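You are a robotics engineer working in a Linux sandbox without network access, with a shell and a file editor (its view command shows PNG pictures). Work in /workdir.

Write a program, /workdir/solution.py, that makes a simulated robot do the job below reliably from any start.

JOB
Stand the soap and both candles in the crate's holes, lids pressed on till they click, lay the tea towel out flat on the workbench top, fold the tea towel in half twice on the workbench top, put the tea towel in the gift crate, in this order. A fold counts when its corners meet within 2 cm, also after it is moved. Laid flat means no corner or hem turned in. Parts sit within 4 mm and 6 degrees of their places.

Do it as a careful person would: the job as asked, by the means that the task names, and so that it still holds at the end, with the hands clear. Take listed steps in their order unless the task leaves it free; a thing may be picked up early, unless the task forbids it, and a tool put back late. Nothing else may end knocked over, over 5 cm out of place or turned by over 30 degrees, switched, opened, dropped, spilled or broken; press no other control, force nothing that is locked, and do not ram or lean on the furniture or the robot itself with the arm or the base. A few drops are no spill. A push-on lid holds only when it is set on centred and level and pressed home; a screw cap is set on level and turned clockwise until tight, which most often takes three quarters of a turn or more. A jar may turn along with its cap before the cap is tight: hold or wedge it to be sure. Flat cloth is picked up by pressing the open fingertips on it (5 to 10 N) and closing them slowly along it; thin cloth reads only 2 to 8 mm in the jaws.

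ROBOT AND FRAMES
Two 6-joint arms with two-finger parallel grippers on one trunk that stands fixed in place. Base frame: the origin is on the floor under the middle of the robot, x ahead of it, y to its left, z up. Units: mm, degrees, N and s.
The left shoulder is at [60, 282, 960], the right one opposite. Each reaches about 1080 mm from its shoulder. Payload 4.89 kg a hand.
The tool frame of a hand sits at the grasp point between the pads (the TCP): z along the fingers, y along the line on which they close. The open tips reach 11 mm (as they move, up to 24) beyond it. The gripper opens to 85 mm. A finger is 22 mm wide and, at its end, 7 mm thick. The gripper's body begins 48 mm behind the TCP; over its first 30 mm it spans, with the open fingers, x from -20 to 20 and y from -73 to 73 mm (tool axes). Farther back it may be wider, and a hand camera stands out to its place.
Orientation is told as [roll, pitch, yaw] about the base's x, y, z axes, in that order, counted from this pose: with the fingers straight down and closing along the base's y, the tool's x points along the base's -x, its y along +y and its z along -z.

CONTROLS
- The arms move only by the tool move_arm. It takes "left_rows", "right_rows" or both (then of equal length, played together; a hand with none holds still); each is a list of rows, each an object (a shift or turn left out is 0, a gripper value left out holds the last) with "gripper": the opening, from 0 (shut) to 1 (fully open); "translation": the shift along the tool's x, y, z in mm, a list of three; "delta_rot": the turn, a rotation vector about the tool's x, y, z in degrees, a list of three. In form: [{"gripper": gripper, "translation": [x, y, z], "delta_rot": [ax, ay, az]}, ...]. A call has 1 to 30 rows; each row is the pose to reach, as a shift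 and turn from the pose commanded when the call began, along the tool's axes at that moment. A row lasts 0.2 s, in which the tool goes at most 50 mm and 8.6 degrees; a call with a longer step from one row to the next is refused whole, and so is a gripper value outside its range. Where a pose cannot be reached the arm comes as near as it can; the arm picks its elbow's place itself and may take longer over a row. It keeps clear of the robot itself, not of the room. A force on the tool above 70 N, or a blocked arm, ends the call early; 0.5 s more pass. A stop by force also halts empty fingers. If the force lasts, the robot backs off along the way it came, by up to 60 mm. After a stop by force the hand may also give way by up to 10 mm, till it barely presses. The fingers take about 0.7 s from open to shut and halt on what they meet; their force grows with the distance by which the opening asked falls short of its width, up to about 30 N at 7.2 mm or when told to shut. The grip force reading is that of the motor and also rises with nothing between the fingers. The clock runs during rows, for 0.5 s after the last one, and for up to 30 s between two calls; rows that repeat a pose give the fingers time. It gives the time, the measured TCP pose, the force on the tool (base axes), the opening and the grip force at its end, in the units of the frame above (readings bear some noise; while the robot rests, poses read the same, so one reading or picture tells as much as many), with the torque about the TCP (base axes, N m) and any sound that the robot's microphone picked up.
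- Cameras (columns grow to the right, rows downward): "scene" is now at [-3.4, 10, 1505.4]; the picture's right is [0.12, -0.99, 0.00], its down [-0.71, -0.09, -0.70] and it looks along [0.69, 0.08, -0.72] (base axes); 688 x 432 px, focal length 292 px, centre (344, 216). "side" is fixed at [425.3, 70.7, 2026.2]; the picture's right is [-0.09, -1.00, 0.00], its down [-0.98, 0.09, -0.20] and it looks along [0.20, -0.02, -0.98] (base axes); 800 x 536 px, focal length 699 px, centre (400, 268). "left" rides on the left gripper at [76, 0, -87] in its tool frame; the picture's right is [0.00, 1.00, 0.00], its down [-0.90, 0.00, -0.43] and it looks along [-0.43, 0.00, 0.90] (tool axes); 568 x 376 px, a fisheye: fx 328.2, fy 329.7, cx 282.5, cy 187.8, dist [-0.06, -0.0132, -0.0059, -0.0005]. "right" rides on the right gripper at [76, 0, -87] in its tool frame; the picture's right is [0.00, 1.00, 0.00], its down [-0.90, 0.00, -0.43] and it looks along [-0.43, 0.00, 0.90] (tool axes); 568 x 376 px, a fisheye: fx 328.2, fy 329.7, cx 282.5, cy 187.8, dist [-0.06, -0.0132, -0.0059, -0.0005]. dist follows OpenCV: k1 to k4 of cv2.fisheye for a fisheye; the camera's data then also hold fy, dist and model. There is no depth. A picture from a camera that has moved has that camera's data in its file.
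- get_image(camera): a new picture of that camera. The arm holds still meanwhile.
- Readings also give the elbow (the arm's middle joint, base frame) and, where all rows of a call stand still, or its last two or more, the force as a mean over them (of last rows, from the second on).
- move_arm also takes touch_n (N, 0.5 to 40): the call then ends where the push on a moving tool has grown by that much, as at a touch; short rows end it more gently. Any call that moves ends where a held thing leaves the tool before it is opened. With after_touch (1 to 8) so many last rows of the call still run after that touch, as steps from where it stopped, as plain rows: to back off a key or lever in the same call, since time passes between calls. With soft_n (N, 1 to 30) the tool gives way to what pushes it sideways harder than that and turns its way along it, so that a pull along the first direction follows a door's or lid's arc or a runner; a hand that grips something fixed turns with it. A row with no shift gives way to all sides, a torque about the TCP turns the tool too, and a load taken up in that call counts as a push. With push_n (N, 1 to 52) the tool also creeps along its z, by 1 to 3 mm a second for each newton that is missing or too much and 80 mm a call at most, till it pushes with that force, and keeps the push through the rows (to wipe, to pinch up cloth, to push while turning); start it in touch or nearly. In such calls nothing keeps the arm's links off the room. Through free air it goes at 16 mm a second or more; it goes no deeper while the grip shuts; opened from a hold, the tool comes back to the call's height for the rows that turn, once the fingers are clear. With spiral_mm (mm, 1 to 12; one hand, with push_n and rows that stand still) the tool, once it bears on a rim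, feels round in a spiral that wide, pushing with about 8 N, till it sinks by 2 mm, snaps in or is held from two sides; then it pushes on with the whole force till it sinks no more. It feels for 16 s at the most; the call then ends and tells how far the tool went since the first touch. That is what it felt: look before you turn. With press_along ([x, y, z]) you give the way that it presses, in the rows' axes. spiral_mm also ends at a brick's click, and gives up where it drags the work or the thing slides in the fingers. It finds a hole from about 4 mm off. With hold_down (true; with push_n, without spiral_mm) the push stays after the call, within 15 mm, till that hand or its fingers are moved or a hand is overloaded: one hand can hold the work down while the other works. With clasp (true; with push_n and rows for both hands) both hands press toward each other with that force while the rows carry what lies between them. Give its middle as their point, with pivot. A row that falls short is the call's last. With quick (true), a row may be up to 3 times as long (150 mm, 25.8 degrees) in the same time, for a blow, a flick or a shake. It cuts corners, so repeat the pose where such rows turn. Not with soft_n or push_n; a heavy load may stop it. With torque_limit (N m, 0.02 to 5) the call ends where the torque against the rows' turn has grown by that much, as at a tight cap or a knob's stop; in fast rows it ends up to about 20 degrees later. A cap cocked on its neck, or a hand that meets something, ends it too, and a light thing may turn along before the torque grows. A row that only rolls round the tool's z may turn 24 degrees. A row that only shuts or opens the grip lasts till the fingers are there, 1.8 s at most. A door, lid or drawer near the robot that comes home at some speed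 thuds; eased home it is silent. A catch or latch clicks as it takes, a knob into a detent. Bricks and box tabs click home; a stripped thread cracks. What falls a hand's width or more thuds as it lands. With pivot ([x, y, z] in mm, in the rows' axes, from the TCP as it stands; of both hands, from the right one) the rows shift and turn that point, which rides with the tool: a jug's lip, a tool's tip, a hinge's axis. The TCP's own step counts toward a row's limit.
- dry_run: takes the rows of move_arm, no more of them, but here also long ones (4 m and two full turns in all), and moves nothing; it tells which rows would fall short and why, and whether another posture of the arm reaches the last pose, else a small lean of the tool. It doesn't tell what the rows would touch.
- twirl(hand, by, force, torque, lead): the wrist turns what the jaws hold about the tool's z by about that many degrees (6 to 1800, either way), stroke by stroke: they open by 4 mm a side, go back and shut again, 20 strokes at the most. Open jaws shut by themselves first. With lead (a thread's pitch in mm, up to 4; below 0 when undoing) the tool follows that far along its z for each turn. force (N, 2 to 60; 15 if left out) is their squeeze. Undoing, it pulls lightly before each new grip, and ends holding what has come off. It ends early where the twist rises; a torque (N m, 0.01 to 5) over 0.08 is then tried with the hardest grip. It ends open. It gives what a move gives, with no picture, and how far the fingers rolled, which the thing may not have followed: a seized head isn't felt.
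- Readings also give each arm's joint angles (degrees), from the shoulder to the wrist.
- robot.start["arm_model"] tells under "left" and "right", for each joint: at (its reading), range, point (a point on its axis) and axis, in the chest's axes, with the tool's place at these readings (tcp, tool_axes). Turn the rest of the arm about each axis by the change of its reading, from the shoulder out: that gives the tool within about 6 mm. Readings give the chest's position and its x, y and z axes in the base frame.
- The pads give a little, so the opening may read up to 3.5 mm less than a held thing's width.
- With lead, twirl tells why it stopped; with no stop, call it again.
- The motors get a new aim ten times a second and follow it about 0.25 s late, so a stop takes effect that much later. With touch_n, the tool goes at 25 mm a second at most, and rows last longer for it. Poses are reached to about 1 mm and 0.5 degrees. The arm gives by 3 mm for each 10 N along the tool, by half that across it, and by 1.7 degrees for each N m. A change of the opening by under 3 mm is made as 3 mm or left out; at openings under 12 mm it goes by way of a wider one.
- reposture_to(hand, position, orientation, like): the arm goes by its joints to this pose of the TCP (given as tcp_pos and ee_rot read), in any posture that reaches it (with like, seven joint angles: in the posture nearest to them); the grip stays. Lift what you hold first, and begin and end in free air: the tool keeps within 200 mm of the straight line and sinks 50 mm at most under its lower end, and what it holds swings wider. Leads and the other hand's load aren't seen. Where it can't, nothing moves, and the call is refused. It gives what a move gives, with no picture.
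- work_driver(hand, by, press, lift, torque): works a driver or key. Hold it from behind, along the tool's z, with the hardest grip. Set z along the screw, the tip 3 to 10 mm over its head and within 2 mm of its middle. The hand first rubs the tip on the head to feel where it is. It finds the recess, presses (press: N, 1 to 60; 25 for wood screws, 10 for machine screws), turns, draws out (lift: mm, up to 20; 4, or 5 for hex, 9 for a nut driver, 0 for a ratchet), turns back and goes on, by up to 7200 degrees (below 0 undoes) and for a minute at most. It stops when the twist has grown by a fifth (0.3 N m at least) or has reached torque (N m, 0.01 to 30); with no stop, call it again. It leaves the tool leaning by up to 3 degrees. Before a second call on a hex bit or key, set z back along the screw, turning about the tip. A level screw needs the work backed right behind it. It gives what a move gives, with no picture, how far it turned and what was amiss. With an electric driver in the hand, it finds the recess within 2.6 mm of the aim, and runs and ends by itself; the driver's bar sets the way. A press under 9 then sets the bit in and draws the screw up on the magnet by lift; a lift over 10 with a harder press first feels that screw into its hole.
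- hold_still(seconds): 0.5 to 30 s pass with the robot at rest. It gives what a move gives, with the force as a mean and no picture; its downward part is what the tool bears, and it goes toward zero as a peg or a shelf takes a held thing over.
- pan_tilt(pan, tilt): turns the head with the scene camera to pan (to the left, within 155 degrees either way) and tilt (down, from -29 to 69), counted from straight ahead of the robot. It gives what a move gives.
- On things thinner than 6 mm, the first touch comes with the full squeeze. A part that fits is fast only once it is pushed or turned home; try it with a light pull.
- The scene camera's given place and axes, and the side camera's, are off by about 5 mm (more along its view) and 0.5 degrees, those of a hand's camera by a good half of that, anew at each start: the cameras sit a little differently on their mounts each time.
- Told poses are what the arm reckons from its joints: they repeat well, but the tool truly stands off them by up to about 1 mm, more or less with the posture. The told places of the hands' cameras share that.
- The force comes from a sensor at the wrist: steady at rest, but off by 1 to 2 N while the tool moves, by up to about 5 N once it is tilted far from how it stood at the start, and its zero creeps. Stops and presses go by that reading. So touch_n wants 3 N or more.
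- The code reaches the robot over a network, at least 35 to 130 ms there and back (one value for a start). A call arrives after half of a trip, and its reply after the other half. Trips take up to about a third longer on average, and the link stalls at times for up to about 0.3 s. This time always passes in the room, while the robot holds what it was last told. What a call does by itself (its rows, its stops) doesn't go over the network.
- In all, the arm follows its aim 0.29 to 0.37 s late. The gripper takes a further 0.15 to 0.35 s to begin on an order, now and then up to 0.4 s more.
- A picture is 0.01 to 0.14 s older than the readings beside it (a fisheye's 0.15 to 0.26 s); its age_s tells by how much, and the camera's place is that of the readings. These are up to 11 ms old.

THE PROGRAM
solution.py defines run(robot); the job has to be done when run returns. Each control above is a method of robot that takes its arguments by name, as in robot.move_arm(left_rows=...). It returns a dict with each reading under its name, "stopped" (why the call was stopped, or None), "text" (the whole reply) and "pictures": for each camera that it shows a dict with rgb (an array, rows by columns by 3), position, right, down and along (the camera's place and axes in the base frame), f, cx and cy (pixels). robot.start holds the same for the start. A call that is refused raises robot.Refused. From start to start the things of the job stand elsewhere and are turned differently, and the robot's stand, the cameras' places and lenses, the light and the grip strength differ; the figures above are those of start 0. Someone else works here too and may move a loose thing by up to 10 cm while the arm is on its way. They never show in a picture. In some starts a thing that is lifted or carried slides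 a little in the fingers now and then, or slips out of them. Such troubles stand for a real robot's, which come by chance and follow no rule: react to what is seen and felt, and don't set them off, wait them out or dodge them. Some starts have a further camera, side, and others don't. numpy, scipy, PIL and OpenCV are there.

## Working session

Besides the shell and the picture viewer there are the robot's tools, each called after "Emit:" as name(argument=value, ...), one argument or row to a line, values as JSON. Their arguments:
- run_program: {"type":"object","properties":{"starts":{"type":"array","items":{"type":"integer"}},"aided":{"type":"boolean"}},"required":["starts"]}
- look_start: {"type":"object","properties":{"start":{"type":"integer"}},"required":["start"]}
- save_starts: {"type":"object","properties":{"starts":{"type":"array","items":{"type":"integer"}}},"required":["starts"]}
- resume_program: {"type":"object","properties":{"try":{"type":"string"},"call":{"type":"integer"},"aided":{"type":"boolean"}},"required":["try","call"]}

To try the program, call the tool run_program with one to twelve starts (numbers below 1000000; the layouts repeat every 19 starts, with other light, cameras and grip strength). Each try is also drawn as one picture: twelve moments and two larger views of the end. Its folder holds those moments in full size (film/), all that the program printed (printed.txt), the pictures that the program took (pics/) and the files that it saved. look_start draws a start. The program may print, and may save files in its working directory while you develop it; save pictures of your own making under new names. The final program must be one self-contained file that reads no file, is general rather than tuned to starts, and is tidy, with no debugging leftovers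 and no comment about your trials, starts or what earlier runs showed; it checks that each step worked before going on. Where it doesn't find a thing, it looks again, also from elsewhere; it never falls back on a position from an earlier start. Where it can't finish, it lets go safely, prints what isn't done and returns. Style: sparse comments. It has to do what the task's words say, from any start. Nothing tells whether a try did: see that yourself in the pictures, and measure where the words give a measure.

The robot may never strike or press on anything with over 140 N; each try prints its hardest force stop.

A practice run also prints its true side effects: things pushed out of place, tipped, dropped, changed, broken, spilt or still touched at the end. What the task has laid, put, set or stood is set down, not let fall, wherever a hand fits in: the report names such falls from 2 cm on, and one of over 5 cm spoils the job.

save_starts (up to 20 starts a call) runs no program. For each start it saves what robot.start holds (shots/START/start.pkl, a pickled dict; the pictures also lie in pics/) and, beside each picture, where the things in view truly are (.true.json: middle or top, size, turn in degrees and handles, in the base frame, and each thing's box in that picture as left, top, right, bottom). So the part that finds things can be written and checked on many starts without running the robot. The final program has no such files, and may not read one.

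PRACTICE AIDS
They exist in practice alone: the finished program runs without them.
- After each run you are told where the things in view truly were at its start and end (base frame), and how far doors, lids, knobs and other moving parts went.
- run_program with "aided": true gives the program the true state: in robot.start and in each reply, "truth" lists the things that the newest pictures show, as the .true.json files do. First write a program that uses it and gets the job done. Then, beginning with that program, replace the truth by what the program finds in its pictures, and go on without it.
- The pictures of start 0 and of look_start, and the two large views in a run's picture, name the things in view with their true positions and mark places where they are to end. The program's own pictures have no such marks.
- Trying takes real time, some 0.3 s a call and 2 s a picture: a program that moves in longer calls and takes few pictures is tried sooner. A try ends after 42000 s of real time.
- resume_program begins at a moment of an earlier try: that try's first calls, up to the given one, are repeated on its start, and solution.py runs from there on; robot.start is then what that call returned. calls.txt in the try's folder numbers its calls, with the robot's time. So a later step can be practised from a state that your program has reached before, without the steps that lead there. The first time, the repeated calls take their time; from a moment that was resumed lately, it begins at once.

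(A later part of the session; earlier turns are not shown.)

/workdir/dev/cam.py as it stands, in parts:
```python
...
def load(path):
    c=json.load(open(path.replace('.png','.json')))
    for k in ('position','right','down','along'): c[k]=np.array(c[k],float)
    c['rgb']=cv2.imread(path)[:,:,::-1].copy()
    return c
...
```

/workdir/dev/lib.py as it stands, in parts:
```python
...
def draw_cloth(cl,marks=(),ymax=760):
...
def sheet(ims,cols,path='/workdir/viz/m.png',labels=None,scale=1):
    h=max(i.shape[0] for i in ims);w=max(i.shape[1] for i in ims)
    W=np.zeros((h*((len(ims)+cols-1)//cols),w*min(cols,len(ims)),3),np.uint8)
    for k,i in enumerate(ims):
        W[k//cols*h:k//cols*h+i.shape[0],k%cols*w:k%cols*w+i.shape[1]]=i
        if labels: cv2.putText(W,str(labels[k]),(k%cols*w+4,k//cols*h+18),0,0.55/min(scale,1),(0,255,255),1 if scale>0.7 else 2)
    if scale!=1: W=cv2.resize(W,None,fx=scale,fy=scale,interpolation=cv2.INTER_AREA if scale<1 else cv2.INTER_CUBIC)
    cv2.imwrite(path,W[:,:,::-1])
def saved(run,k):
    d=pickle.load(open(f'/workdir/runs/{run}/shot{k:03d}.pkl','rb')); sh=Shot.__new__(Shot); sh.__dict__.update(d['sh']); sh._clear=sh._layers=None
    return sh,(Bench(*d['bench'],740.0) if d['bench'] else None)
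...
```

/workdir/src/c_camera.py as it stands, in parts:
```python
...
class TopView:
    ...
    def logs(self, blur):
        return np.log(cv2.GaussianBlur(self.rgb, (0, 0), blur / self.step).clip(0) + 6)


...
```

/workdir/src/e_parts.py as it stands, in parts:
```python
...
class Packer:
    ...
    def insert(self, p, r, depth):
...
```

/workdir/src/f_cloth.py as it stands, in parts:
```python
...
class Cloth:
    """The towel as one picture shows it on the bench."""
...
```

```bash
cd /workdir; cat src/e_parts.py
```

```text
# ---------------------------------------------------------------- the soap, the candles and their lids

def finger_spheres(p, r, gap):
    return np.array([[*(p + r @ [x, side * (gap / 2 + radius), tip_reach(gap) - back]), radius]
                     for side in (-1, 1) for x in (-7, 0, 7) for back, radius in ((4, 4), (14, 6), (30, 9))])


class Grasp:
    """A way to hold a part, from where it stands to its seat."""

    def __init__(self, part, start, end, width):
        self.start, self.end, self.width = start, end, width
        self.inset = 5.0 if part.kind == "lid" else 9.0
        self.opening = min(FULL_GAP, width + 20)

    def pose(self, xy, top, r):
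        return at(xy, top - self.inset) - (tip_reach(self.width) - self.inset) * r[:, 2], r


class Packer:
    """Finds the crate, and stands the parts in it."""

    HAND = "left"

    def __init__(self, arms):
        self.arms = arms
        self.crate, self.parts, self.turning_spot = None, [], None
        self.filled = {"soap": [False], "candle": [False, False], "lid": [False, False]}
        self.clicked = [False, False]

    def park(self, hand):
        bench = self.arms.bench
        y = min(bench.right + 900, 600) if hand == "left" else min(bench.right + 190, -260)
        self.arms.travel({hand: ([bench.front - 70, y, bench.top + 320], tool())})

    def find_room(self):
        arms = self.arms
        for pan, tilt in ((None, None), (8, 48), (-10, 55), (25, 55), (8, 38)):
            if pan is not None:
                arms.call("pan_tilt", pan=pan, tilt=tilt)
            shot = arms.shot("scene")
            arms.bench = find_bench(shot)
            self.crate = arms.bench and find_crate(shot, arms.bench)
            if self.crate:
                break
        else:
            raise Trouble("the workbench and the crate were not found")
        self.calibrate()
        bench = arms.bench
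        for ahead, aside in ((90, 130), (60, 190), (130, 100)):
            shot = arms.look("right", [bench.front + ahead, bench.right + aside, bench.top], 330)
            exact = shot and find_bench(shot, bench)
            if exact:
                arms.bench = exact
                break
        self.turning_spot = np.array([bench.front + 180, self.crate.xy[1]])
        self.park("right")

    def calibrate(self):
        arms = self.arms
        for turn in (0, 25, -25):
            self.park("left")
            shots = [arms.look("right", at(self.crate.xy, Crate.INSERT), 340, 60 + turn / 2)]
            self.park("right")
            for yaw in (-100, 100, 0):
                shots.append(arms.look("left", at(self.crate.xy, Crate.INSERT), 320, yaw + turn, 15))
            shots = [shot for shot in shots if shot]
            self.crate = find_crate(shots[-1], arms.bench) or self.crate
            found = calibrate(shots, self.crate)
            if found:
                arms.mounts, self.crate = found
                return
        raise Trouble("the cameras could not be made to agree on the crate")

    def see_crate(self, shot):
        crate = copy.copy(self.crate)
        if crate.snap(shot) < 150:
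            crate = find_crate(shot, self.arms.bench, self.crate.yaw + np.arange(-60, 61, 2))
            if crate is None or crate.snap(shot) < 110:
                return False
        self.crate = crate
        return True

    def seated(self, kind, k):
        """The part as it stands in its place."""
        seat = self.crate.slot() if kind == "soap" else self.crate.holes()[k]
        return Part(kind, seat.xy, seat.yaw, Part.SEATS[kind])

    def packed(self):
        return [self.seated(kind, k) for kind, seats in self.filled.items() for k, full in enumerate(seats) if full]

    def check_seats(self, shot):
        """Notes which seats are filled; gives those that the picture tells of."""
        told = set()
        for kind, k in (("soap", 0), ("lid", 0), ("lid", 1), ("candle", 0), ("candle", 1)):
            share = 1.0 if kind == "candle" and self.filled["lid"][k] else self.seated(kind, k).showing(shot)
            if share is not None:
                self.filled[kind][k] = share > (0.4 if self.filled[kind][k] else 0.93)
                told.add((kind, k))
        self.clicked = [clicked and on for clicked, on in zip(self.clicked, self.filled["lid"])]
        return told

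    def survey(self):
        """Looks at the crate, from several sides if need be, till every part is accounted for."""
        arms, self.parts, told = self.arms, [], set()
        for yaw, away in ((0, 320), (-80, 330), (80, 330), (0, 420), (-130, 400), (130, 400)):
            shot = arms.look(self.HAND, at(self.crate.xy, Crate.INSERT), away, yaw)
            if shot is None or not self.see_crate(shot):
                continue
            told |= self.check_seats(shot)
            for part in self.packed():
                shot.hide(part.hull(Crate.INSERT))
            self.parts += [new for new in find_parts(shot, arms.bench, self.crate)
                           if all(old.kind != new.kind or dist(old.xy, new.xy) > 15 for old in self.parts)]
            arms.bench.loose = self.crate.walls() + self.packed() + self.parts
            missing = [seats.count(False) - sum(part.kind == kind for part in self.parts)
                       for kind, seats in self.filled.items()]
            LOG("survey", missing, len(told))
            if not any(missing) and (self.parts or len(told) == 5):
                return
            if min(missing) < 0:
                self.parts = []

    def next_move(self):
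        for kind, seats in self.filled.items():
            moves = [(part, k) for part in self.parts if part.kind == kind for k, full in enumerate(seats)
                     if not full and (kind != "lid" or self.filled["candle"][k])]
            if moves:
                return min(moves, key=lambda move: dist(move[0].xy, self.seated(kind, move[1]).xy))
        return None

    def undone(self):
        return ([f"a {kind} is not in its place" for kind, seats in self.filled.items() if not all(seats)]
                or ["a lid has not clicked"] * (not all(self.clicked)))

    def pack(self):
        pressed = [0, 0]
        for _ in range(22):
            self.survey()
            move = self.next_move()
            slack = [k for k in (0, 1) if self.filled["lid"][k] and not self.clicked[k] and pressed[k] < 3]
            if move is None and not slack:
                break
            try:
                if move:
                    self.transfer(*move)
                    continue
                k = slack[0]
                pressed[k] += 1
                if pressed[k] > 1:
                    self.transfer(self.seated("lid", k), k)
                else:
                    self.press_lid(k)
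            except Trouble:
                self.let_go()

    def let_go(self):
        arms, hand = self.arms, self.HAND
        if 15 < arms.gap(hand) < 75 and arms.state[hand + "_grip_force"] > 12:
            arms.lower(hand, arms.pos(hand)[2] - BENCH_TOP - 24, 5)
            arms.fingers({hand: [arms.gap(hand) + 14] * 2})
        arms.rise(hand, max(10.0, BENCH_TOP + 125 - arms.pos(hand)[2]))

    def room_for(self, p, r, gap, without):
        """Clearance of the arm, and of the fingers, with the hand low over the crate."""
        arm = min(self.arms.clearance({self.HAND: (p + lift * UP, r)}) for lift in (0, 25, 55))
        balls = finger_spheres(p, r, gap)
        return arm, min((solid.gap(balls[:, :3]) - balls[:, 3]).min()
                        for solid in self.arms.bench.loose if solid not in without)

    def choose_grasp(self, part, seat):
        if part.kind == "soap":
            turns = [wrap(seat.yaw - part.yaw, 180) + half for half in (0, 180)]
            options = [(part.yaw + quarter, turn, 70.0 if quarter % 180 else 25.0)
                       for quarter in (0, 90, 180, 270) for turn in turns]
        else:
            options = [(yaw, turn, 2 * part.radius) for yaw in range(-165, 181, 15)
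                       for turn in (0, -30, 30, -60, 60, -90, 90)]
        without = [solid for solid in self.arms.bench.loose if min(dist(solid.xy, p.xy) for p in (part, seat)) < 5
                   and isinstance(solid, Part)]
        best = (np.inf, None)
        for pitch in (0, 10, 20, 30):
            for yaw, turn, width in options:
                cost = pitch + 0.05 * abs(wrap(yaw)) + 0.1 * abs(turn) + 12 * (width == 70)
                if cost >= best[0]:
                    continue
                grasp = Grasp(part, tool(yaw, pitch), tool(yaw + turn, pitch), width)
                arm, fingers = np.min([
                    self.room_for(*grasp.pose(part.xy, part.top, grasp.start), grasp.opening, without),
                    self.room_for(*grasp.pose(seat.xy, seat.top, grasp.end), width + 12, without)], axis=0)
                cost += 3 * max(0, 12 - arm) + 4 * max(0, 6 - fingers)
                if arm > 3 and fingers > 1.5 and cost < best[0]:
                    best = (cost, grasp)
        if best[1] is None:
            raise Trouble(f"there is no room to take the {part.kind}")
        return best[1]

    def pick(self, part, grasp):
        arms, hand = self.arms, self.HAND
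        p, r = grasp.pose(part.xy, part.top, grasp.start)
        arms.travel({hand: (p + 55 * UP, r, grasp.opening)}, settle=3)
        seen = copy.copy(part)
        if seen.snap(arms.shot(hand), (5, 3, 2)) < 0.3 or dist(seen.xy, part.xy) > 5:
            raise Trouble(f"the {part.kind} is not where it was")
        part.xy = (part.xy + seen.xy) / 2
        p, r = grasp.pose(part.xy, part.top, grasp.start)
        if arms.move({hand: (p + 30 * UP, r)}, {hand: (p, r)}, step=5, touch_n=6):
            raise Trouble(f"something is in the way of the {part.kind}")
        arms.fingers({hand: [max(0.0, grasp.width - 12)] * 3})
        if abs(arms.gap(hand) - grasp.width) > 4:
            arms.fingers({hand: [grasp.opening] * 2})
            raise Trouble(f"the {part.kind} was missed")

    def carry(self, part, grasp, goal, r, stop):
        """Takes the held part low over everything on its way, to stop that far above where it is to stand."""
        arms, hand = self.arms, self.HAND
        p0, r0 = arms.pose(hand)
        p1 = grasp.pose(goal.xy, goal.top, r)[0]
        way = np.linspace(p0[:2], p1[:2], 30)
        reach = part.radius + np.linalg.norm(part.half) + 12
        clear = max([Crate.INSERT] + [solid.top for solid in arms.bench.loose if solid is not part
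                                      and solid.beside(way).min() < reach]) + 12
        z = max(p1[2] + max(stop, clear - (goal.top - goal.height)), p0[2])
        arms.move({hand: (at(p0, z), r0)}, {hand: (at(p1, z), r)}, {hand: (p1 + stop * UP, r)},
                  step=18, swing=6, settle=3)
        if abs(arms.gap(hand) - grasp.width) > 4:
            raise Trouble(f"the {part.kind} slipped out")

    def transfer(self, part, k):
        arms, hand, lid = self.arms, self.HAND, part.kind == "lid"
        depth = 7.0 if lid else Crate.INSERT - Crate.FLOOR
        grasp = self.choose_grasp(part, self.seated(part.kind, k))
        self.pick(part, grasp)
        home, yaw, clicks = self.crate.local(part.xy), self.crate.yaw, arms.clicks
        for _ in range(2):
            r = turned(UP, self.crate.yaw - yaw) @ grasp.end
            self.carry(part, grasp, self.seated(part.kind, k), r, depth + 10)
            aim = self.aim(part, grasp, k, depth + 10)
            if aim is not None:
                break
            arms.rise(hand, 90)
            arms.call("hold_still", seconds=0.5)
            self.see_crate(arms.shot(hand))
        if aim is None or not self.insert(*grasp.pose(aim, self.seated(part.kind, k).top, r), depth):
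            back = copy.copy(part)
            back.xy = self.crate.place(home) if self.crate.beside(self.crate.place(home)) < 0 else part.xy
            self.carry(part, grasp, back, turned(UP, self.crate.yaw - yaw) @ grasp.start, 16)
            raise Trouble(f"the {part.kind} did not go in")
        arms.fingers({hand: [grasp.width + 12] * 2})
        arms.rise(hand, 40)
        self.filled[part.kind][k] = True
        arms.bench.loose = self.crate.walls() + self.packed() + [p for p in self.parts if p is not part]
        if lid:
            self.clicked[k] = arms.clicks > clicks
            self.press_lid(k)

    def aim(self, part, grasp, k, above):
        """The seat's middle after a look from right above it, or None if the crate is not where it was."""
        shot, seat = self.arms.shot(self.HAND), self.seated(part.kind, k)
        held = Part(part.kind, seat.xy, seat.yaw, Part.SEATS[part.kind] + above)
        for solid in (held, *self.packed(), *[p for p in self.parts if p is not part]):
            shot.hide(solid.hull())
        crate = copy.copy(self.crate)
        agreeing = crate.snap(shot, (3, 2))
        seen = crate.place(self.crate.local(seat.xy))
        LOG("aim", part.kind, agreeing, seen - seat.xy, crate.yaw - self.crate.yaw)
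        if agreeing < 22:
            return None
        return (seat.xy + seen) / 2 if agreeing > 45 else seat.xy

    def insert(self, p, r, depth):
        arms, hand = self.arms, self.HAND

        def short():
            return arms.pos(hand)[2] - p[2]

        arms.move({hand: (p + (depth + 5) * UP, r)}, {hand: (p - 4 * UP, r)}, step=2.5, touch_n=5)
        LOG("touch", short())
        if short() > 1.5:
            arms.press(hand, 9)
            LOG("press", short())
        if 3 < short() < depth - 6:
            arms.press(hand, 14, 8, soft_n=3)
            LOG("soft", short())
        if 3 < short() < depth + 5:
            arms.press(hand, 11, 3, spiral_mm=3.5)
            LOG("spiral", short())
        return short() <= 3

    def press_lid(self, k):
        arms, hand = self.arms, self.HAND
        now = bearing(arms.rot(hand)[:2, 1]) - 90
        for pitch, yaw in ((pitch, yaw) for pitch in (0, 10, 20, 30) for yaw in (now, 0, -30, 30, -60, 60)):
            r = tool(yaw, pitch)
            p = tips_on(at(self.crate.holes()[k].xy, self.seated("lid", k).top), r, 0.0)
            if min(arms.clearance({hand: (p + lift * UP, r)}) for lift in (-3, 25)) > 6:
                break
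        else:
            raise Trouble("there is no room to press a lid")
        arms.travel({hand: (p + 22 * UP, r, 0.0)}, settle=3)
        clicks = arms.clicks
        if not arms.lower(hand, 27, 5):
            raise Trouble("no lid was felt on the candle")
        for force in (26, 40, 52):
            arms.press(hand, force, 9)
            LOG("lid", force, arms.pos(hand)[2] - p[2], arms.state.get("heard"))
            if self.clicked[k] or arms.clicks > clicks:
                self.clicked[k] = True
                break
        arms.rise(hand, 40)

    def look_at_crate(self):
        for yaw, away in ((0, 330), (-60, 400), (60, 400)):
            shot = self.arms.look(self.HAND, at(self.crate.xy, Crate.INSERT), away, yaw)
            if shot is not None and self.see_crate(shot):
                self.arms.bench.loose = self.crate.walls() + self.packed()
                return shot
        raise Trouble("the crate was not seen")

    def left_limit(self):
        """How far to the left of the crate the bench is bare."""
        bench, start = self.arms.bench, self.crate.rim()[0][:, 1].max() + 10
        shot = self.arms.look(self.HAND, [bench.front + 180, min(start + 60, bench.left - 230), bench.top], 360, 0, gap=0)
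        if shot is None or start > bench.left - 60:
            return start
        view = TopView(shot, (bench.front + 15, start), (bench.front + 350, bench.left - 20), bench.top + 10, 2.0)
        r, g, b = np.moveaxis(view.logs(3.0), -1, 0)
        red, yellow = (v - np.median(v[:, :15][view.seen[:, :15]]) for v in (r - g, g - b))
        taken = opened(view.seen & (abs(red - 0.75 * yellow) > 0.13), 3)
        return view.y[taken].min() if taken.any() else bench.left - 60

    def make_room(self, width):
        """Slides the crate aside till that much of the bench is free to the right of it, and sets it square."""
        bench, crate = self.arms.bench, self.crate
        yaw = -90.0 if abs(wrap(crate.yaw + 90)) < 105 else 90.0
        if abs(wrap(crate.yaw - yaw)) < 10 and crate.rim()[0][:, 1].min() > bench.right + width - 15:
            return
        limit = self.left_limit() - 18
        y = min(limit - 153, max(crate.xy[1], bench.right + width + 153))
        self.turning_spot = np.array([bench.front + 180, min(y, limit - 218)])
        LOG("room", limit - bench.right, y - crate.xy[1], wrap(yaw - crate.yaw))
        self.slide_crate(Crate((min(crate.xy[0], bench.front + 200), y), yaw), 14)

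    def slide_crate(self, goal, within):
        arms, hand = self.arms, self.HAND
        for _ in range(4):
            self.look_at_crate()
            crate, turn = self.crate, wrap(goal.yaw - self.crate.yaw)
            LOG("slide", goal.xy - crate.xy, turn)
            if dist(crate.xy, goal.xy) + 2.5 * abs(turn) < within:
                return
            pivot = self.turning_spot if abs(turn) > 20 else min(crate.xy, goal.xy, key=lambda xy: xy[1])
            turns = np.linspace(0, turn, 2 + int(abs(turn) / 12))
            stages = [crate, *(Crate(pivot, crate.yaw + by) for by in turns), Crate(goal.xy, crate.yaw + turn)]
            arms.bench.loose = []
            holds = []
            for spot, along in (((150, -20), 90), ((-150, -20), 90), ((0, -149), 0), ((90, -149), 0), ((-90, -149), 0),
                                ((150, -100), 90), ((-150, -100), 90)):
                for flip in (0, 180):
                    path = [{hand: (at(c.place(spot), BENCH_TOP + 38), tool(c.yaw + along + flip))} for c in stages]
                    room = min(map(arms.clearance, path[:1] + arms.plan(path[1:], start=path[0])))
                    lever = abs(normal(unit(goal.xy - crate.xy)) @ (crate.place(spot) - crate.xy))
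                    if room > 10 and abs(arms.swing_and_spin(hand, *path[0][hand], *path[-1][hand])[1]) < 130:
                        holds.append((lever + 0.2 * abs(wrap(crate.yaw + along + flip)), len(holds), path))
            if not holds:
                raise Trouble("the crate cannot be taken hold of")
            path = min(holds)[2]
            p, r = path[0][hand]
            arms.travel({hand: (p + 60 * UP, r, 30.0)})
            if not arms.move({hand: (p + 24 * UP, r)}, path[0], step=5, touch_n=6):
                arms.fingers({hand: [0.0] * 3})
                if 2.5 < arms.gap(hand) < 10:
                    arms.move(*path[1:], step=8, swing=2.5, settle=2)
                    LOG("slid", arms.force(hand), arms.gap(hand))
                arms.fingers({hand: [26.0] * 2})
            arms.rise(hand, 70)
        self.look_at_crate()
```

```bash
cd /workdir; cat src/d_sight.py; diff /tmp/f_old.py src/f_cloth.py; ls; ls runs 2>/dev/null | head -100
```

```text
# ---------------------------------------------------------------- seeing the bench, the crate and the parts

def find_bench(shot, near=None):
    """The bench from its front edge and its ends; near is an earlier guess to be made exact."""
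    step = 3.0 if near is None else 1.5
    low, high = ((300, -1000), (1150, 1200)) if near is None else (
        (near.front - 42, near.right - 45), (near.front + 330, near.left + 48))
    view = TopView(shot, low, high, BENCH_TOP, step)
    r, g, b = np.moveaxis(view.logs(1.3 * step), -1, 0)
    wood = g + 1.5 * (g - b) - 2.0 * abs(r - g - np.median((r - g)[view.seen]))
    seen = ~grown(~view.seen, 3)
    rise_x, rise_y = (np.clip(d / 0.06, -0.3, 1) * seen for d in np.gradient(wood))
    fall_y = np.clip(-np.gradient(wood, axis=1) / 0.06, -0.3, 1) * seen
    wide, deep = round((Bench.WIDTH + 20) / step), round(300 / step)
    sums = np.cumsum(rise_x, axis=1)
    front = (sums[:, wide:] - sums[:, :-wide])[:-deep]
    sums = np.cumsum(rise_y[:, :-wide] + fall_y[:, wide:], axis=0)
    ends = sums[deep:] - sums[:-deep]
    score = cv2.GaussianBlur((front + 2 * ends).astype(np.float32), (0, 0), 1.0)
    best = np.unravel_index(np.argmax(score), score.shape)
    if front[best] * step < 180 or ends[best] * step < 70:
        return None
    return Bench(*(view.place(best) + (20 if near is None else 7, 10)), BENCH_TOP)


class Solid:
    """An upright box or cylinder."""

    def __init__(self, xy, yaw, half, radius, top):
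        self.xy, self.yaw, self.half, self.radius, self.top = np.array(xy, float), yaw, np.array(half), radius, top

    def place(self, local):
        return self.xy + np.asarray(local, float) @ np.array([heading(self.yaw), heading(self.yaw + 90)])

    def local(self, xy):
        return (np.asarray(xy, float)[..., :2] - self.xy) @ np.array([heading(self.yaw), heading(self.yaw + 90)]).T

    def beside(self, xy):
        past = abs(self.local(xy)) - self.half
        return np.linalg.norm(np.maximum(past, 0), axis=-1) + np.minimum(past.max(-1), 0) - self.radius

    def gap(self, points):
        return np.hypot(np.maximum(self.beside(points), 0), np.maximum(points[..., 2] - self.top, 0))

    def rim(self, spacing=3.0):
        """Points of the outline and their outward normals."""
        if self.radius:
            t = np.linspace(0, 2 * np.pi, round(2 * np.pi * self.radius / spacing), endpoint=False)
            normals = np.column_stack([np.cos(t), np.sin(t)])
            return self.xy + self.radius * normals, normals
        points, normals = [], []
        for n in np.array([(1, 0), (0, 1), (-1, 0), (0, -1)]):
            reach = abs(normal(n)) @ self.half - 2.5
            for t in np.linspace(-reach, reach, round(2 * reach / spacing) + 1):
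                points.append(n * self.half + t * normal(n))
                normals.append(n)
        return self.place(points), self.place(normals) - self.xy

    def shift(self, change):
        self.xy, self.yaw = self.xy + change[:2], self.yaw + change[2]


def moved(points, normals, offsets):
    return points + offsets[..., None] * np.pad(normals, [(0, 0)] * (normals.ndim - 1) + [(0, 1)])


def trace_edges(shot, layer, points, normals, reach, least):
    """For each point, how far out along its normal the layer falls most steeply, and whether it does."""
    steps = np.arange(-reach - 2, reach + 2.01, 0.25)
    uv = shot.pixels(moved(points[:, None], normals[:, None], steps))
    cells = [uv[..., 1], uv[..., 0]]
    fall = -ndimage.gaussian_filter1d(ndimage.map_coordinates(layer, cells, order=1), 2.4, axis=1, order=1) * 4
    clear = ndimage.map_coordinates(shot.clear().astype(np.uint8), cells, order=0).all(1)
    rows = np.arange(len(points))
    k = np.argmax(fall[:, 8:-8], axis=1) + 8
    before, peak, after = (fall[rows, k + j] for j in (-1, 0, 1))
    offsets = steps[k] + 0.125 * (after - before) / np.maximum(2 * peak - before - after, 1e-6)
    return offsets, clear & (peak > least) & (peak >= before) & (peak >= after)


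def snap_to_edges(solid, shot, layer, reaches, least):
    """Moves a solid onto its edges in the picture; tells which of them agree."""
    for reach in reaches:
        points, normals = solid.edges(shot.origin)
        offsets, found = trace_edges(shot, layer, points, normals, reach, least)
        arm = points[:, :2] - solid.xy
        rows = np.column_stack([normals, np.radians(arm[:, 0] * normals[:, 1] - arm[:, 1] * normals[:, 0]),
                                np.ones(len(points))])
        weights = found.astype(float)
        for scale in (reach, reach / 2, reach / 4, reach / 6):
            change = np.linalg.solve(rows.T @ (rows * weights[:, None]) + np.diag([0.05, 0.05, 0.02, 5.0]),
                                     rows.T @ (weights * offsets * found))
            miss = offsets - rows @ change
            weights = found / (1 + (miss / scale) ** 2) ** 2
        solid.shift(change)
    return found & (abs(miss) < 1.0)


class Crate(Solid):
    """Its x runs along the row of holes, its y from the towel's compartment to the holes."""

    FLOOR, INSERT, RIM = BENCH_TOP + 6, BENCH_TOP + 26, BENCH_TOP + 32

    def __init__(self, xy, yaw):
        super().__init__(xy, yaw, (153.0, 152.0), 0.0, self.RIM)

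    def box(self, local, half, top, radius=0.0):
        return Solid(self.place(local), self.yaw, half, radius, top)

    def slot(self):
        return self.box((0, 110), (35.7, 13.0), self.INSERT)

    def holes(self):
        return [self.box((x, 110), (0, 0), self.INSERT, 25.6) for x in (-97, 97)]

    def compartment(self):
        return self.box((0, -35.5), (147, 110.5), self.FLOOR)

    def walls(self):
        return ([self.box((x, 0), (3, 152), self.RIM) for x in (-150, 150)]
                + [self.box((0, y), (153, 3), self.RIM) for y in (-149, 149)]
                + [self.box((0, 110.5), (147, 35.5), self.INSERT)])

    def edges(self, _=None):
        """Points at which the lit top faces end, and the way in which it gets darker."""
        points, normals = [], []
        for solid in (self.slot(), *self.holes(), self.box((0, 0), (147, 146), self.RIM)):
            p, n = solid.rim(3.0 if solid.top == self.INSERT else 6.0)
            points.append(np.column_stack([p, np.full(len(p), solid.top)]))
            normals.append(-n)
        p = self.place([(x, 75) for x in range(-135, 136, 6)])
        points.append(np.column_stack([p, np.full(len(p), self.INSERT)]))
        normals.append(np.tile(heading(self.yaw - 90), (len(p), 1)))
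        return np.vstack(points), np.vstack(normals)

    def snap(self, shot, reaches=(6, 3, 2)):
        return snap_to_edges(self, shot, shot.layers()["light"], reaches, 0.045).sum()


def find_crate(shot, bench, yaws=range(0, 360, 2)):
    step = 3.0
    view = TopView(shot, (bench.front - 100, bench.right), (bench.back + 40, bench.left), Crate.INSERT + 3, step)
    slopes = np.dstack(np.gradient(view.logs(2.0).mean(2)))
    slopes *= (~grown(~view.seen, 1) / np.maximum(np.linalg.norm(slopes, axis=2), 0.1))[..., None]
    size = view.x.shape
    spectra = np.fft.rfft2(slopes, axes=(0, 1))
    inside = (view.x > bench.front + 60) & (view.x < bench.back - 120) & (abs(view.y - view.y.mean()) < 440)
    points, normals = Crate((0, 0), 0).edges()
    best = (0.0, None)
    for yaw in yaws:
        turn = np.array([heading(yaw), heading(yaw + 90)])
        cells = np.round(points[:, :2] @ turn / step).astype(int)
        pattern = np.zeros((*size, 2))
        np.add.at(pattern, (cells[:, 0], cells[:, 1]), -normals @ turn)
        score = np.fft.irfft2((spectra * np.fft.rfft2(pattern, axes=(0, 1)).conj()).sum(2), size) * inside
        cell = np.unravel_index(np.argmax(score), size)
        if score[cell] > best[0]:
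            best = (score[cell], Crate(view.place(cell), yaw))
    return best[1] if best[0] > 0.25 * len(points) else None


class Part(Solid):
    SHAPES = {"soap": ((35.0, 12.5), 0.0, 48.0, 42.0), "candle": ((0, 0), 25.0, 48.0, 42.0),
              "lid": ((0, 0), 25.5, 20.0, 8.0)}
    LEVELS = {"soap": 0.8, "candle": 0.5, "lid": 0.5}
    SEATS = {"soap": Crate.FLOOR, "candle": Crate.FLOOR, "lid": Crate.FLOOR + 41}

    def __init__(self, kind, xy, yaw, foot):
        half, radius, self.height, self.side = self.SHAPES[kind]
        super().__init__(xy, yaw, half, radius, foot + self.height)
        self.kind = kind

    def edges(self, eye):
        """The silhouette: the top's far side and the foot's near side."""
        points, normals = self.rim()
        far = ((points - eye[:2]) * normals).sum(1) > 0
        return np.column_stack([points, np.where(far, self.top, self.top - self.side)]), normals

    def ring(self, margin, z):
        points, normals = self.rim()
        return np.column_stack([points + margin * normals, np.full(len(points), z)])

    def hull(self, lowest=0.0):
        return np.vstack([self.ring(3, self.top), self.ring(3, max(lowest, self.top - self.height))])

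    def snap(self, shot, reaches=(12, 7, 3, 2)):
        return snap_to_edges(self, shot, shot.layers()[self.kind], reaches, 0.08).mean()

    def showing(self, shot):
        """The share of its top's border that has its colour, or None if that is hidden."""
        cells = shot.pixels(self.ring(-2.0 if self.kind == "candle" else -4.0, self.top)).T[::-1]
        clear = ndimage.map_coordinates(shot.clear().astype(np.uint8), cells, order=0) > 0
        coloured = ndimage.map_coordinates(shot.layers()[self.kind], cells, order=1) > 0.8 * self.LEVELS[self.kind]
        return coloured[clear].mean() if clear.mean() > 0.6 else None


def find_parts(shot, bench, crate):
    """The soap, the candles and the lids that stand upright in the picture."""
    layers, parts = shot.layers(), []
    for kind, level in Part.LEVELS.items():
        labels, _ = ndimage.label(opened(ndimage.binary_fill_holes(closed(shot.clear() & (layers[kind] > level), 2)), 3))
        for index, cut in enumerate(ndimage.find_objects(labels), 1):
            pixels = (np.argwhere(labels[cut] == index) + [cut[0].start, cut[1].start])[::3, ::-1]
            part = stand_part(kind, pixels, shot, bench, crate) if len(pixels) > 80 else None
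            if part is not None and all(dist(part.xy, p.xy) > 15 for p in parts if p.kind == kind):
                parts.append(part)
    return parts


def stand_part(kind, pixels, shot, bench, crate):
    """Tries the levels on which a blob of a part's colour may stand."""
    best, on_candle = (0.45, None), Part.SEATS["lid"] + 7
    for foot in [Crate.FLOOR, BENCH_TOP, Crate.INSERT] + [on_candle] * (kind == "lid"):
        part = Part(kind, (0, 0), 0, foot)
        spots = shot.on_level(pixels, part.top - part.side / 2)[:, :2]
        part.xy = spots.mean(0)
        under = (on_candle if kind == "lid" and min(hole.beside(part.xy) for hole in crate.holes()) < 0
                 else Crate.FLOOR if crate.compartment().beside(part.xy) < 0
                 else Crate.INSERT if crate.beside(part.xy) < 0 else BENCH_TOP)
        if foot != under or not (bench.front < part.xy[0] < bench.back and bench.right < part.xy[1] < bench.left):
            continue
        for turn in (0, -15, 15) if kind == "soap" else (0,):
            guess = copy.copy(part)
            guess.yaw = bearing(fit_line(spots)[1]) + turn
            share = guess.snap(shot)
            if share > best[0]:
                best = (share, guess)
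    return best[1]


def calibrate(shots, crate):
    """Finds the mounts of the hands' cameras that make all views of the crate agree, and the crate with them."""
    hands = sorted({shot.hand for shot in shots})
    spread = np.tile([3.0, 3.0, 3.0, 0.35, 0.35, 0.35], len(hands))
    local, ways = Crate((0, 0), 0).edges()

    def apply(x):
        for shot in shots:
            shot.remount(x[3:].reshape(-1, 6)[hands.index(shot.hand)])
        return Crate(x[:2], x[2])

    def misses(x, traced):
        model = apply(x)
        return np.concatenate([((model.local(shot.on_level(pixels, local[found, 2:])) - local[found, :2])
                                * ways[found]).sum(1) for shot, (found, pixels) in zip(shots, traced)])

    x = np.concatenate([crate.xy, [crate.yaw], 0 * spread])
    for reach in (9, 7, 5, 3, 2, 1.5):
        points, normals = apply(x).edges()
        traced = []
        for shot in shots:
            offsets, found = trace_edges(shot, shot.layers()["light"], points, normals, reach, 0.045)
            traced.append((found, shot.pixels(moved(points, normals, offsets))[found]))
        weights = 1.0
        for scale in (reach / 2, reach / 3, reach / 4):
            x = optimize.least_squares(
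                lambda x: np.concatenate([weights * misses(x, traced) / scale / 3, x[3:] / spread]), x, max_nfev=4).x
            weights = 1 / (1 + (misses(x, traced) / scale) ** 2)
    if (abs(misses(x, traced)) < 0.7).sum() < 130 * len(shots) or abs(x[3:] / spread).max() > 4.5:
        return None
    return dict(zip(hands, x[3:].reshape(-1, 6))), apply(x)


50,51c50,51
<         """The towel, print and all, is less yellow than the wood."""
<         if self.seen.sum() < 3000:
---
>         """The towel, print and all, is less yellow than the wood, and sharply so."""
>         if self.seen.sum() < 4000:
53,55c53
<         lit = self.seen & (self.light > np.median(self.light[self.seen]) - 0.75)
<         tinted = (red < np.percentile(red[lit], 2) - 0.06) | (yellow < -0.14)
<         lit &= ~tinted
---
>         lit = opened(self.seen & (self.light > np.median(self.light[self.seen]) - 0.9), 1)
57,63c55,57
<         for dimmest in (0.15, 0.35, 0.75):
<             bright = lit & (self.light > np.median(self.light[lit]) - dimmest)
<             wood = np.percentile(smooth[bright], 90)
<             pale = opened(bright & (smooth < wood - 0.17), 3)
<             if pale.sum() > 500:
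<                 break
<         else:
---
>         white = np.percentile(smooth[lit], 1e5 / lit.sum())
>         woody = lit & (smooth > white + 0.25)
>         if woody.sum() < 1000:
65,69c59,62
<         white = np.percentile(smooth[pale], 8)
<         if wood - white < 0.22:
<             return None
<         sure_wood = lit & ~grown(smooth < white + 0.33 * (wood - white), 5)
<         mask = smooth < white + 0.25 * (wood - white)
---
>         scale = (smooth - white) / (np.median(smooth[woody]) - white)
>         seeds = 1 * opened(lit & (scale < 0.2), 2) + 2 * opened(lit & (scale > 0.8), 1)
>         relief = np.where(lit, 60 + 120 * scale.clip(-0.3, 1.3), 255).astype(np.uint8)
>         mask = lit & (cv2.watershed(np.dstack([relief] * 3), np.where(lit, seeds, 3).astype(np.int32)) == 1)
71,72c64,65
<             core = opened(mask & lit, 3)
<             if not core.any():
---
>             core, wood = opened(mask, 3), lit & ~grown(opened(mask, 2), 4)
>             if not core.any() or not wood.any():
74c67
<             level = 0.5 * (local_mean(yellow, core, 20) + local_mean(yellow, sure_wood, 14))
---
>             level = 0.5 * (local_mean(yellow, core, 20) + local_mean(yellow, wood, 14))
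76d68
<             sure_wood = lit & ~grown(opened(mask, 2), 4)
85c77,80
<         return mask if mask.sum() > 1500 else None
---
>         border = grown(~mask, 1) & mask & ~grown(~lit, 5)
>         step = cv2.morphologyEx(smooth, cv2.MORPH_GRADIENT, disc(5))
>         self.step = np.median(step[border]) if border.any() else 0
>         return mask if mask.sum() > 1500 and border.sum() > 60 and np.median(step[border]) > 0.17 else None
__pycache__
dev
pics
runs
shots
solution.py
src
start0
viz
002_start0
003_start2
004_start2
005_start2
006_start14
006_start2
006_start7
007_start7
008_start7
009_start0
009_start17
009_start8
010_start4
011_start4
012_start20
012_start21
012_start23
012_start32
012_start36
013_start13
013_start17
013_start22
013_start28
013_start30
013_start34
014_start13
014_start17
014_start39
014_start44
014_start48
014_start52
014_start57
014_start78
015_start0
015_start14
015_start17
015_start2
015_start4
015_start7
015_start8
016_start0
016_start11
016_start13
016_start14
016_start17
016_start2
016_start4
016_start8
017_start14
018_start0
019_start0
019_start11
019_start14
019_start17
019_start4
019_start8
020_start14
021_start14
022_start14
023_start14
024_start14
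025_start14
026_start14
027_start14
028_start14
029_start14
030_start14
031_start0
031_start1
031_start10
031_start11
031_start2
031_start3
031_start4
031_start5
031_start6
031_start7
031_start8
031_start9
```

```bash
cd /workdir/dev; cat > /tmp/v.py <<'E'
import sys; sys.path.insert(0,'/workdir/dev')
from lib import *
ims,L=pickle.load(open('/tmp/cmp%s.pkl'%sys.argv[1],'rb'))
print(len(ims)//2,[ (L[i],L[i+1]) for i in range(0,len(L),2)])
a=int(sys.argv[2])*2
sheet(ims[a:a+36],6,labels=L[a:a+36],scale=.44)
E
python3 /tmp/v.py a 0
```

```text
63 [('0 194', '0.28'), ('1 131', '0.24'), ('1 139', '0.59'), ('1 142', '0.24'), ('1 156', '0.29'), ('1 175', '0.21'), ('1 196', '0.22'), ('1 215', '0.21'), ('1 230', '0.21'), ('1 235', '0.23'), ('1 243', '0.21'), ('1 246', '0.61'), ('1 250', '0.22'), ('1 253', '0.21'), ('1 260', '0.22'), ('1 273', '0.23'), ('1 276', '0.21'), ('1 279', '0.60'), ('1 283', '0.23'), ('1 286', '0.21'), ('1 289', '0.61'), ('1 313', '0.65'), ('3 228', '0.24'), ('3 291', '0.27'), ('3 337', '0.30'), ('3 389', '0.23'), ('3 392', '0.25'), ('3 396', '0.25'), ('3 399', '0.24'), ('3 402', '0.26'), ('3 406', '0.25'), ('3 409', '0.24'), ('3 412', '0.25'), ('3 416', '0.25'), ('3 419', '0.24'), ('3 422', '0.25'), ('3 429', '0.23'), ('3 432', '0.26'), ('3 439', '0.23'), ('3 442', '0.26'), ('3 446', '0.25'), ('3 449', '0.24'), ('3 452', '0.26'), ('3 456', '0.25'), ('3 459', '0.23'), ('3 462', '0.26'), ('3 466', '0.25'), ('3 469', '0.24'), ('3 472', '0.26'), ('4 87', '0.27'), ('4 106', '0.05'), ('4 118', '0.24'), ('4 126', '0.22'), ('4 152', '0.26'), ('4 162', '0.25'), ('4 278', '0.19'), ('4 337', '0.27'), ('4 385', '0.23'), ('4 440', '0.27'), ('4 456', '0.30'), ('4 466', '0.23'), ('4 468', '0.26'), ('4 487', '0.25')]
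```

View /workdir/viz/m.png

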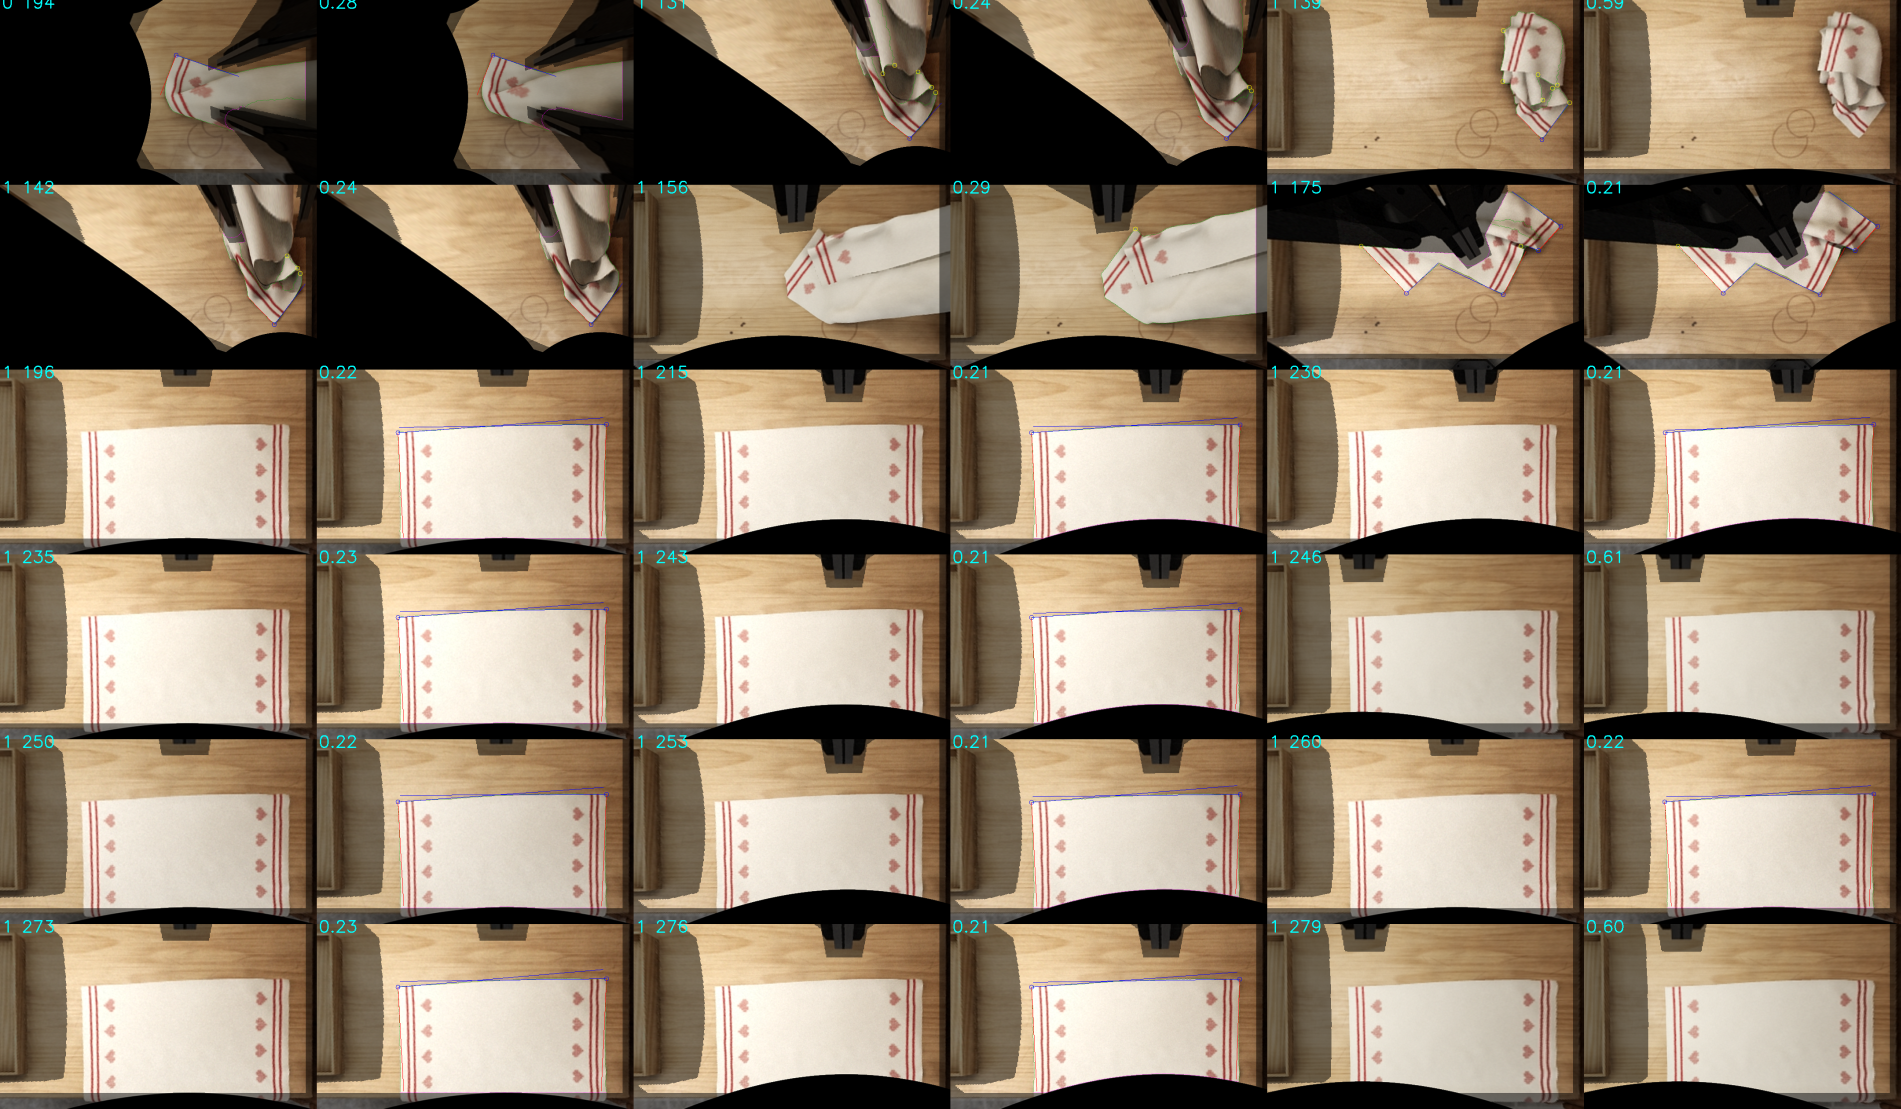

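```bash
cd /workdir/dev; cat > /tmp/v2.py <<'E'
import sys; sys.path.insert(0,'/workdir/dev')
from lib import *
ims=[];L=[]
for a in sys.argv[1:]:
    run,k=a.split(':'); sh,B=saved('031_start'+run,int(k))
    c=Cloth(sh,B); v=c.view
    r,g,b=np.moveaxis(v.logs(0.9),-1,0)
    ink=(r-g)-(g-b)
    ink=ink-np.median(ink[c.seen])
    f=lambda m,lo,hi:np.ascontiguousarray(cv2.applyColorMap(((m-lo)/(hi-lo)*255).clip(0,255).astype(np.uint8),cv2.COLORMAP_TURBO)[:,:,::-1]*c.seen[...,None])[:,:760][::-1,::-1][-420:,-720:]
    ims+=[draw_cloth(c)[-420:,-720:],f(g-b,-0.2,0.6),f(ink,-0.2,0.6)];L+=[a,'','']
sheet(ims,6,labels=L,scale=.44)
E
python3 /tmp/v2.py 1:139 1:246 1:196 10:441 4:126 5:138 3:386 7:301 4:106 1:175 3:402 0:194
```

```text
(no output)
```

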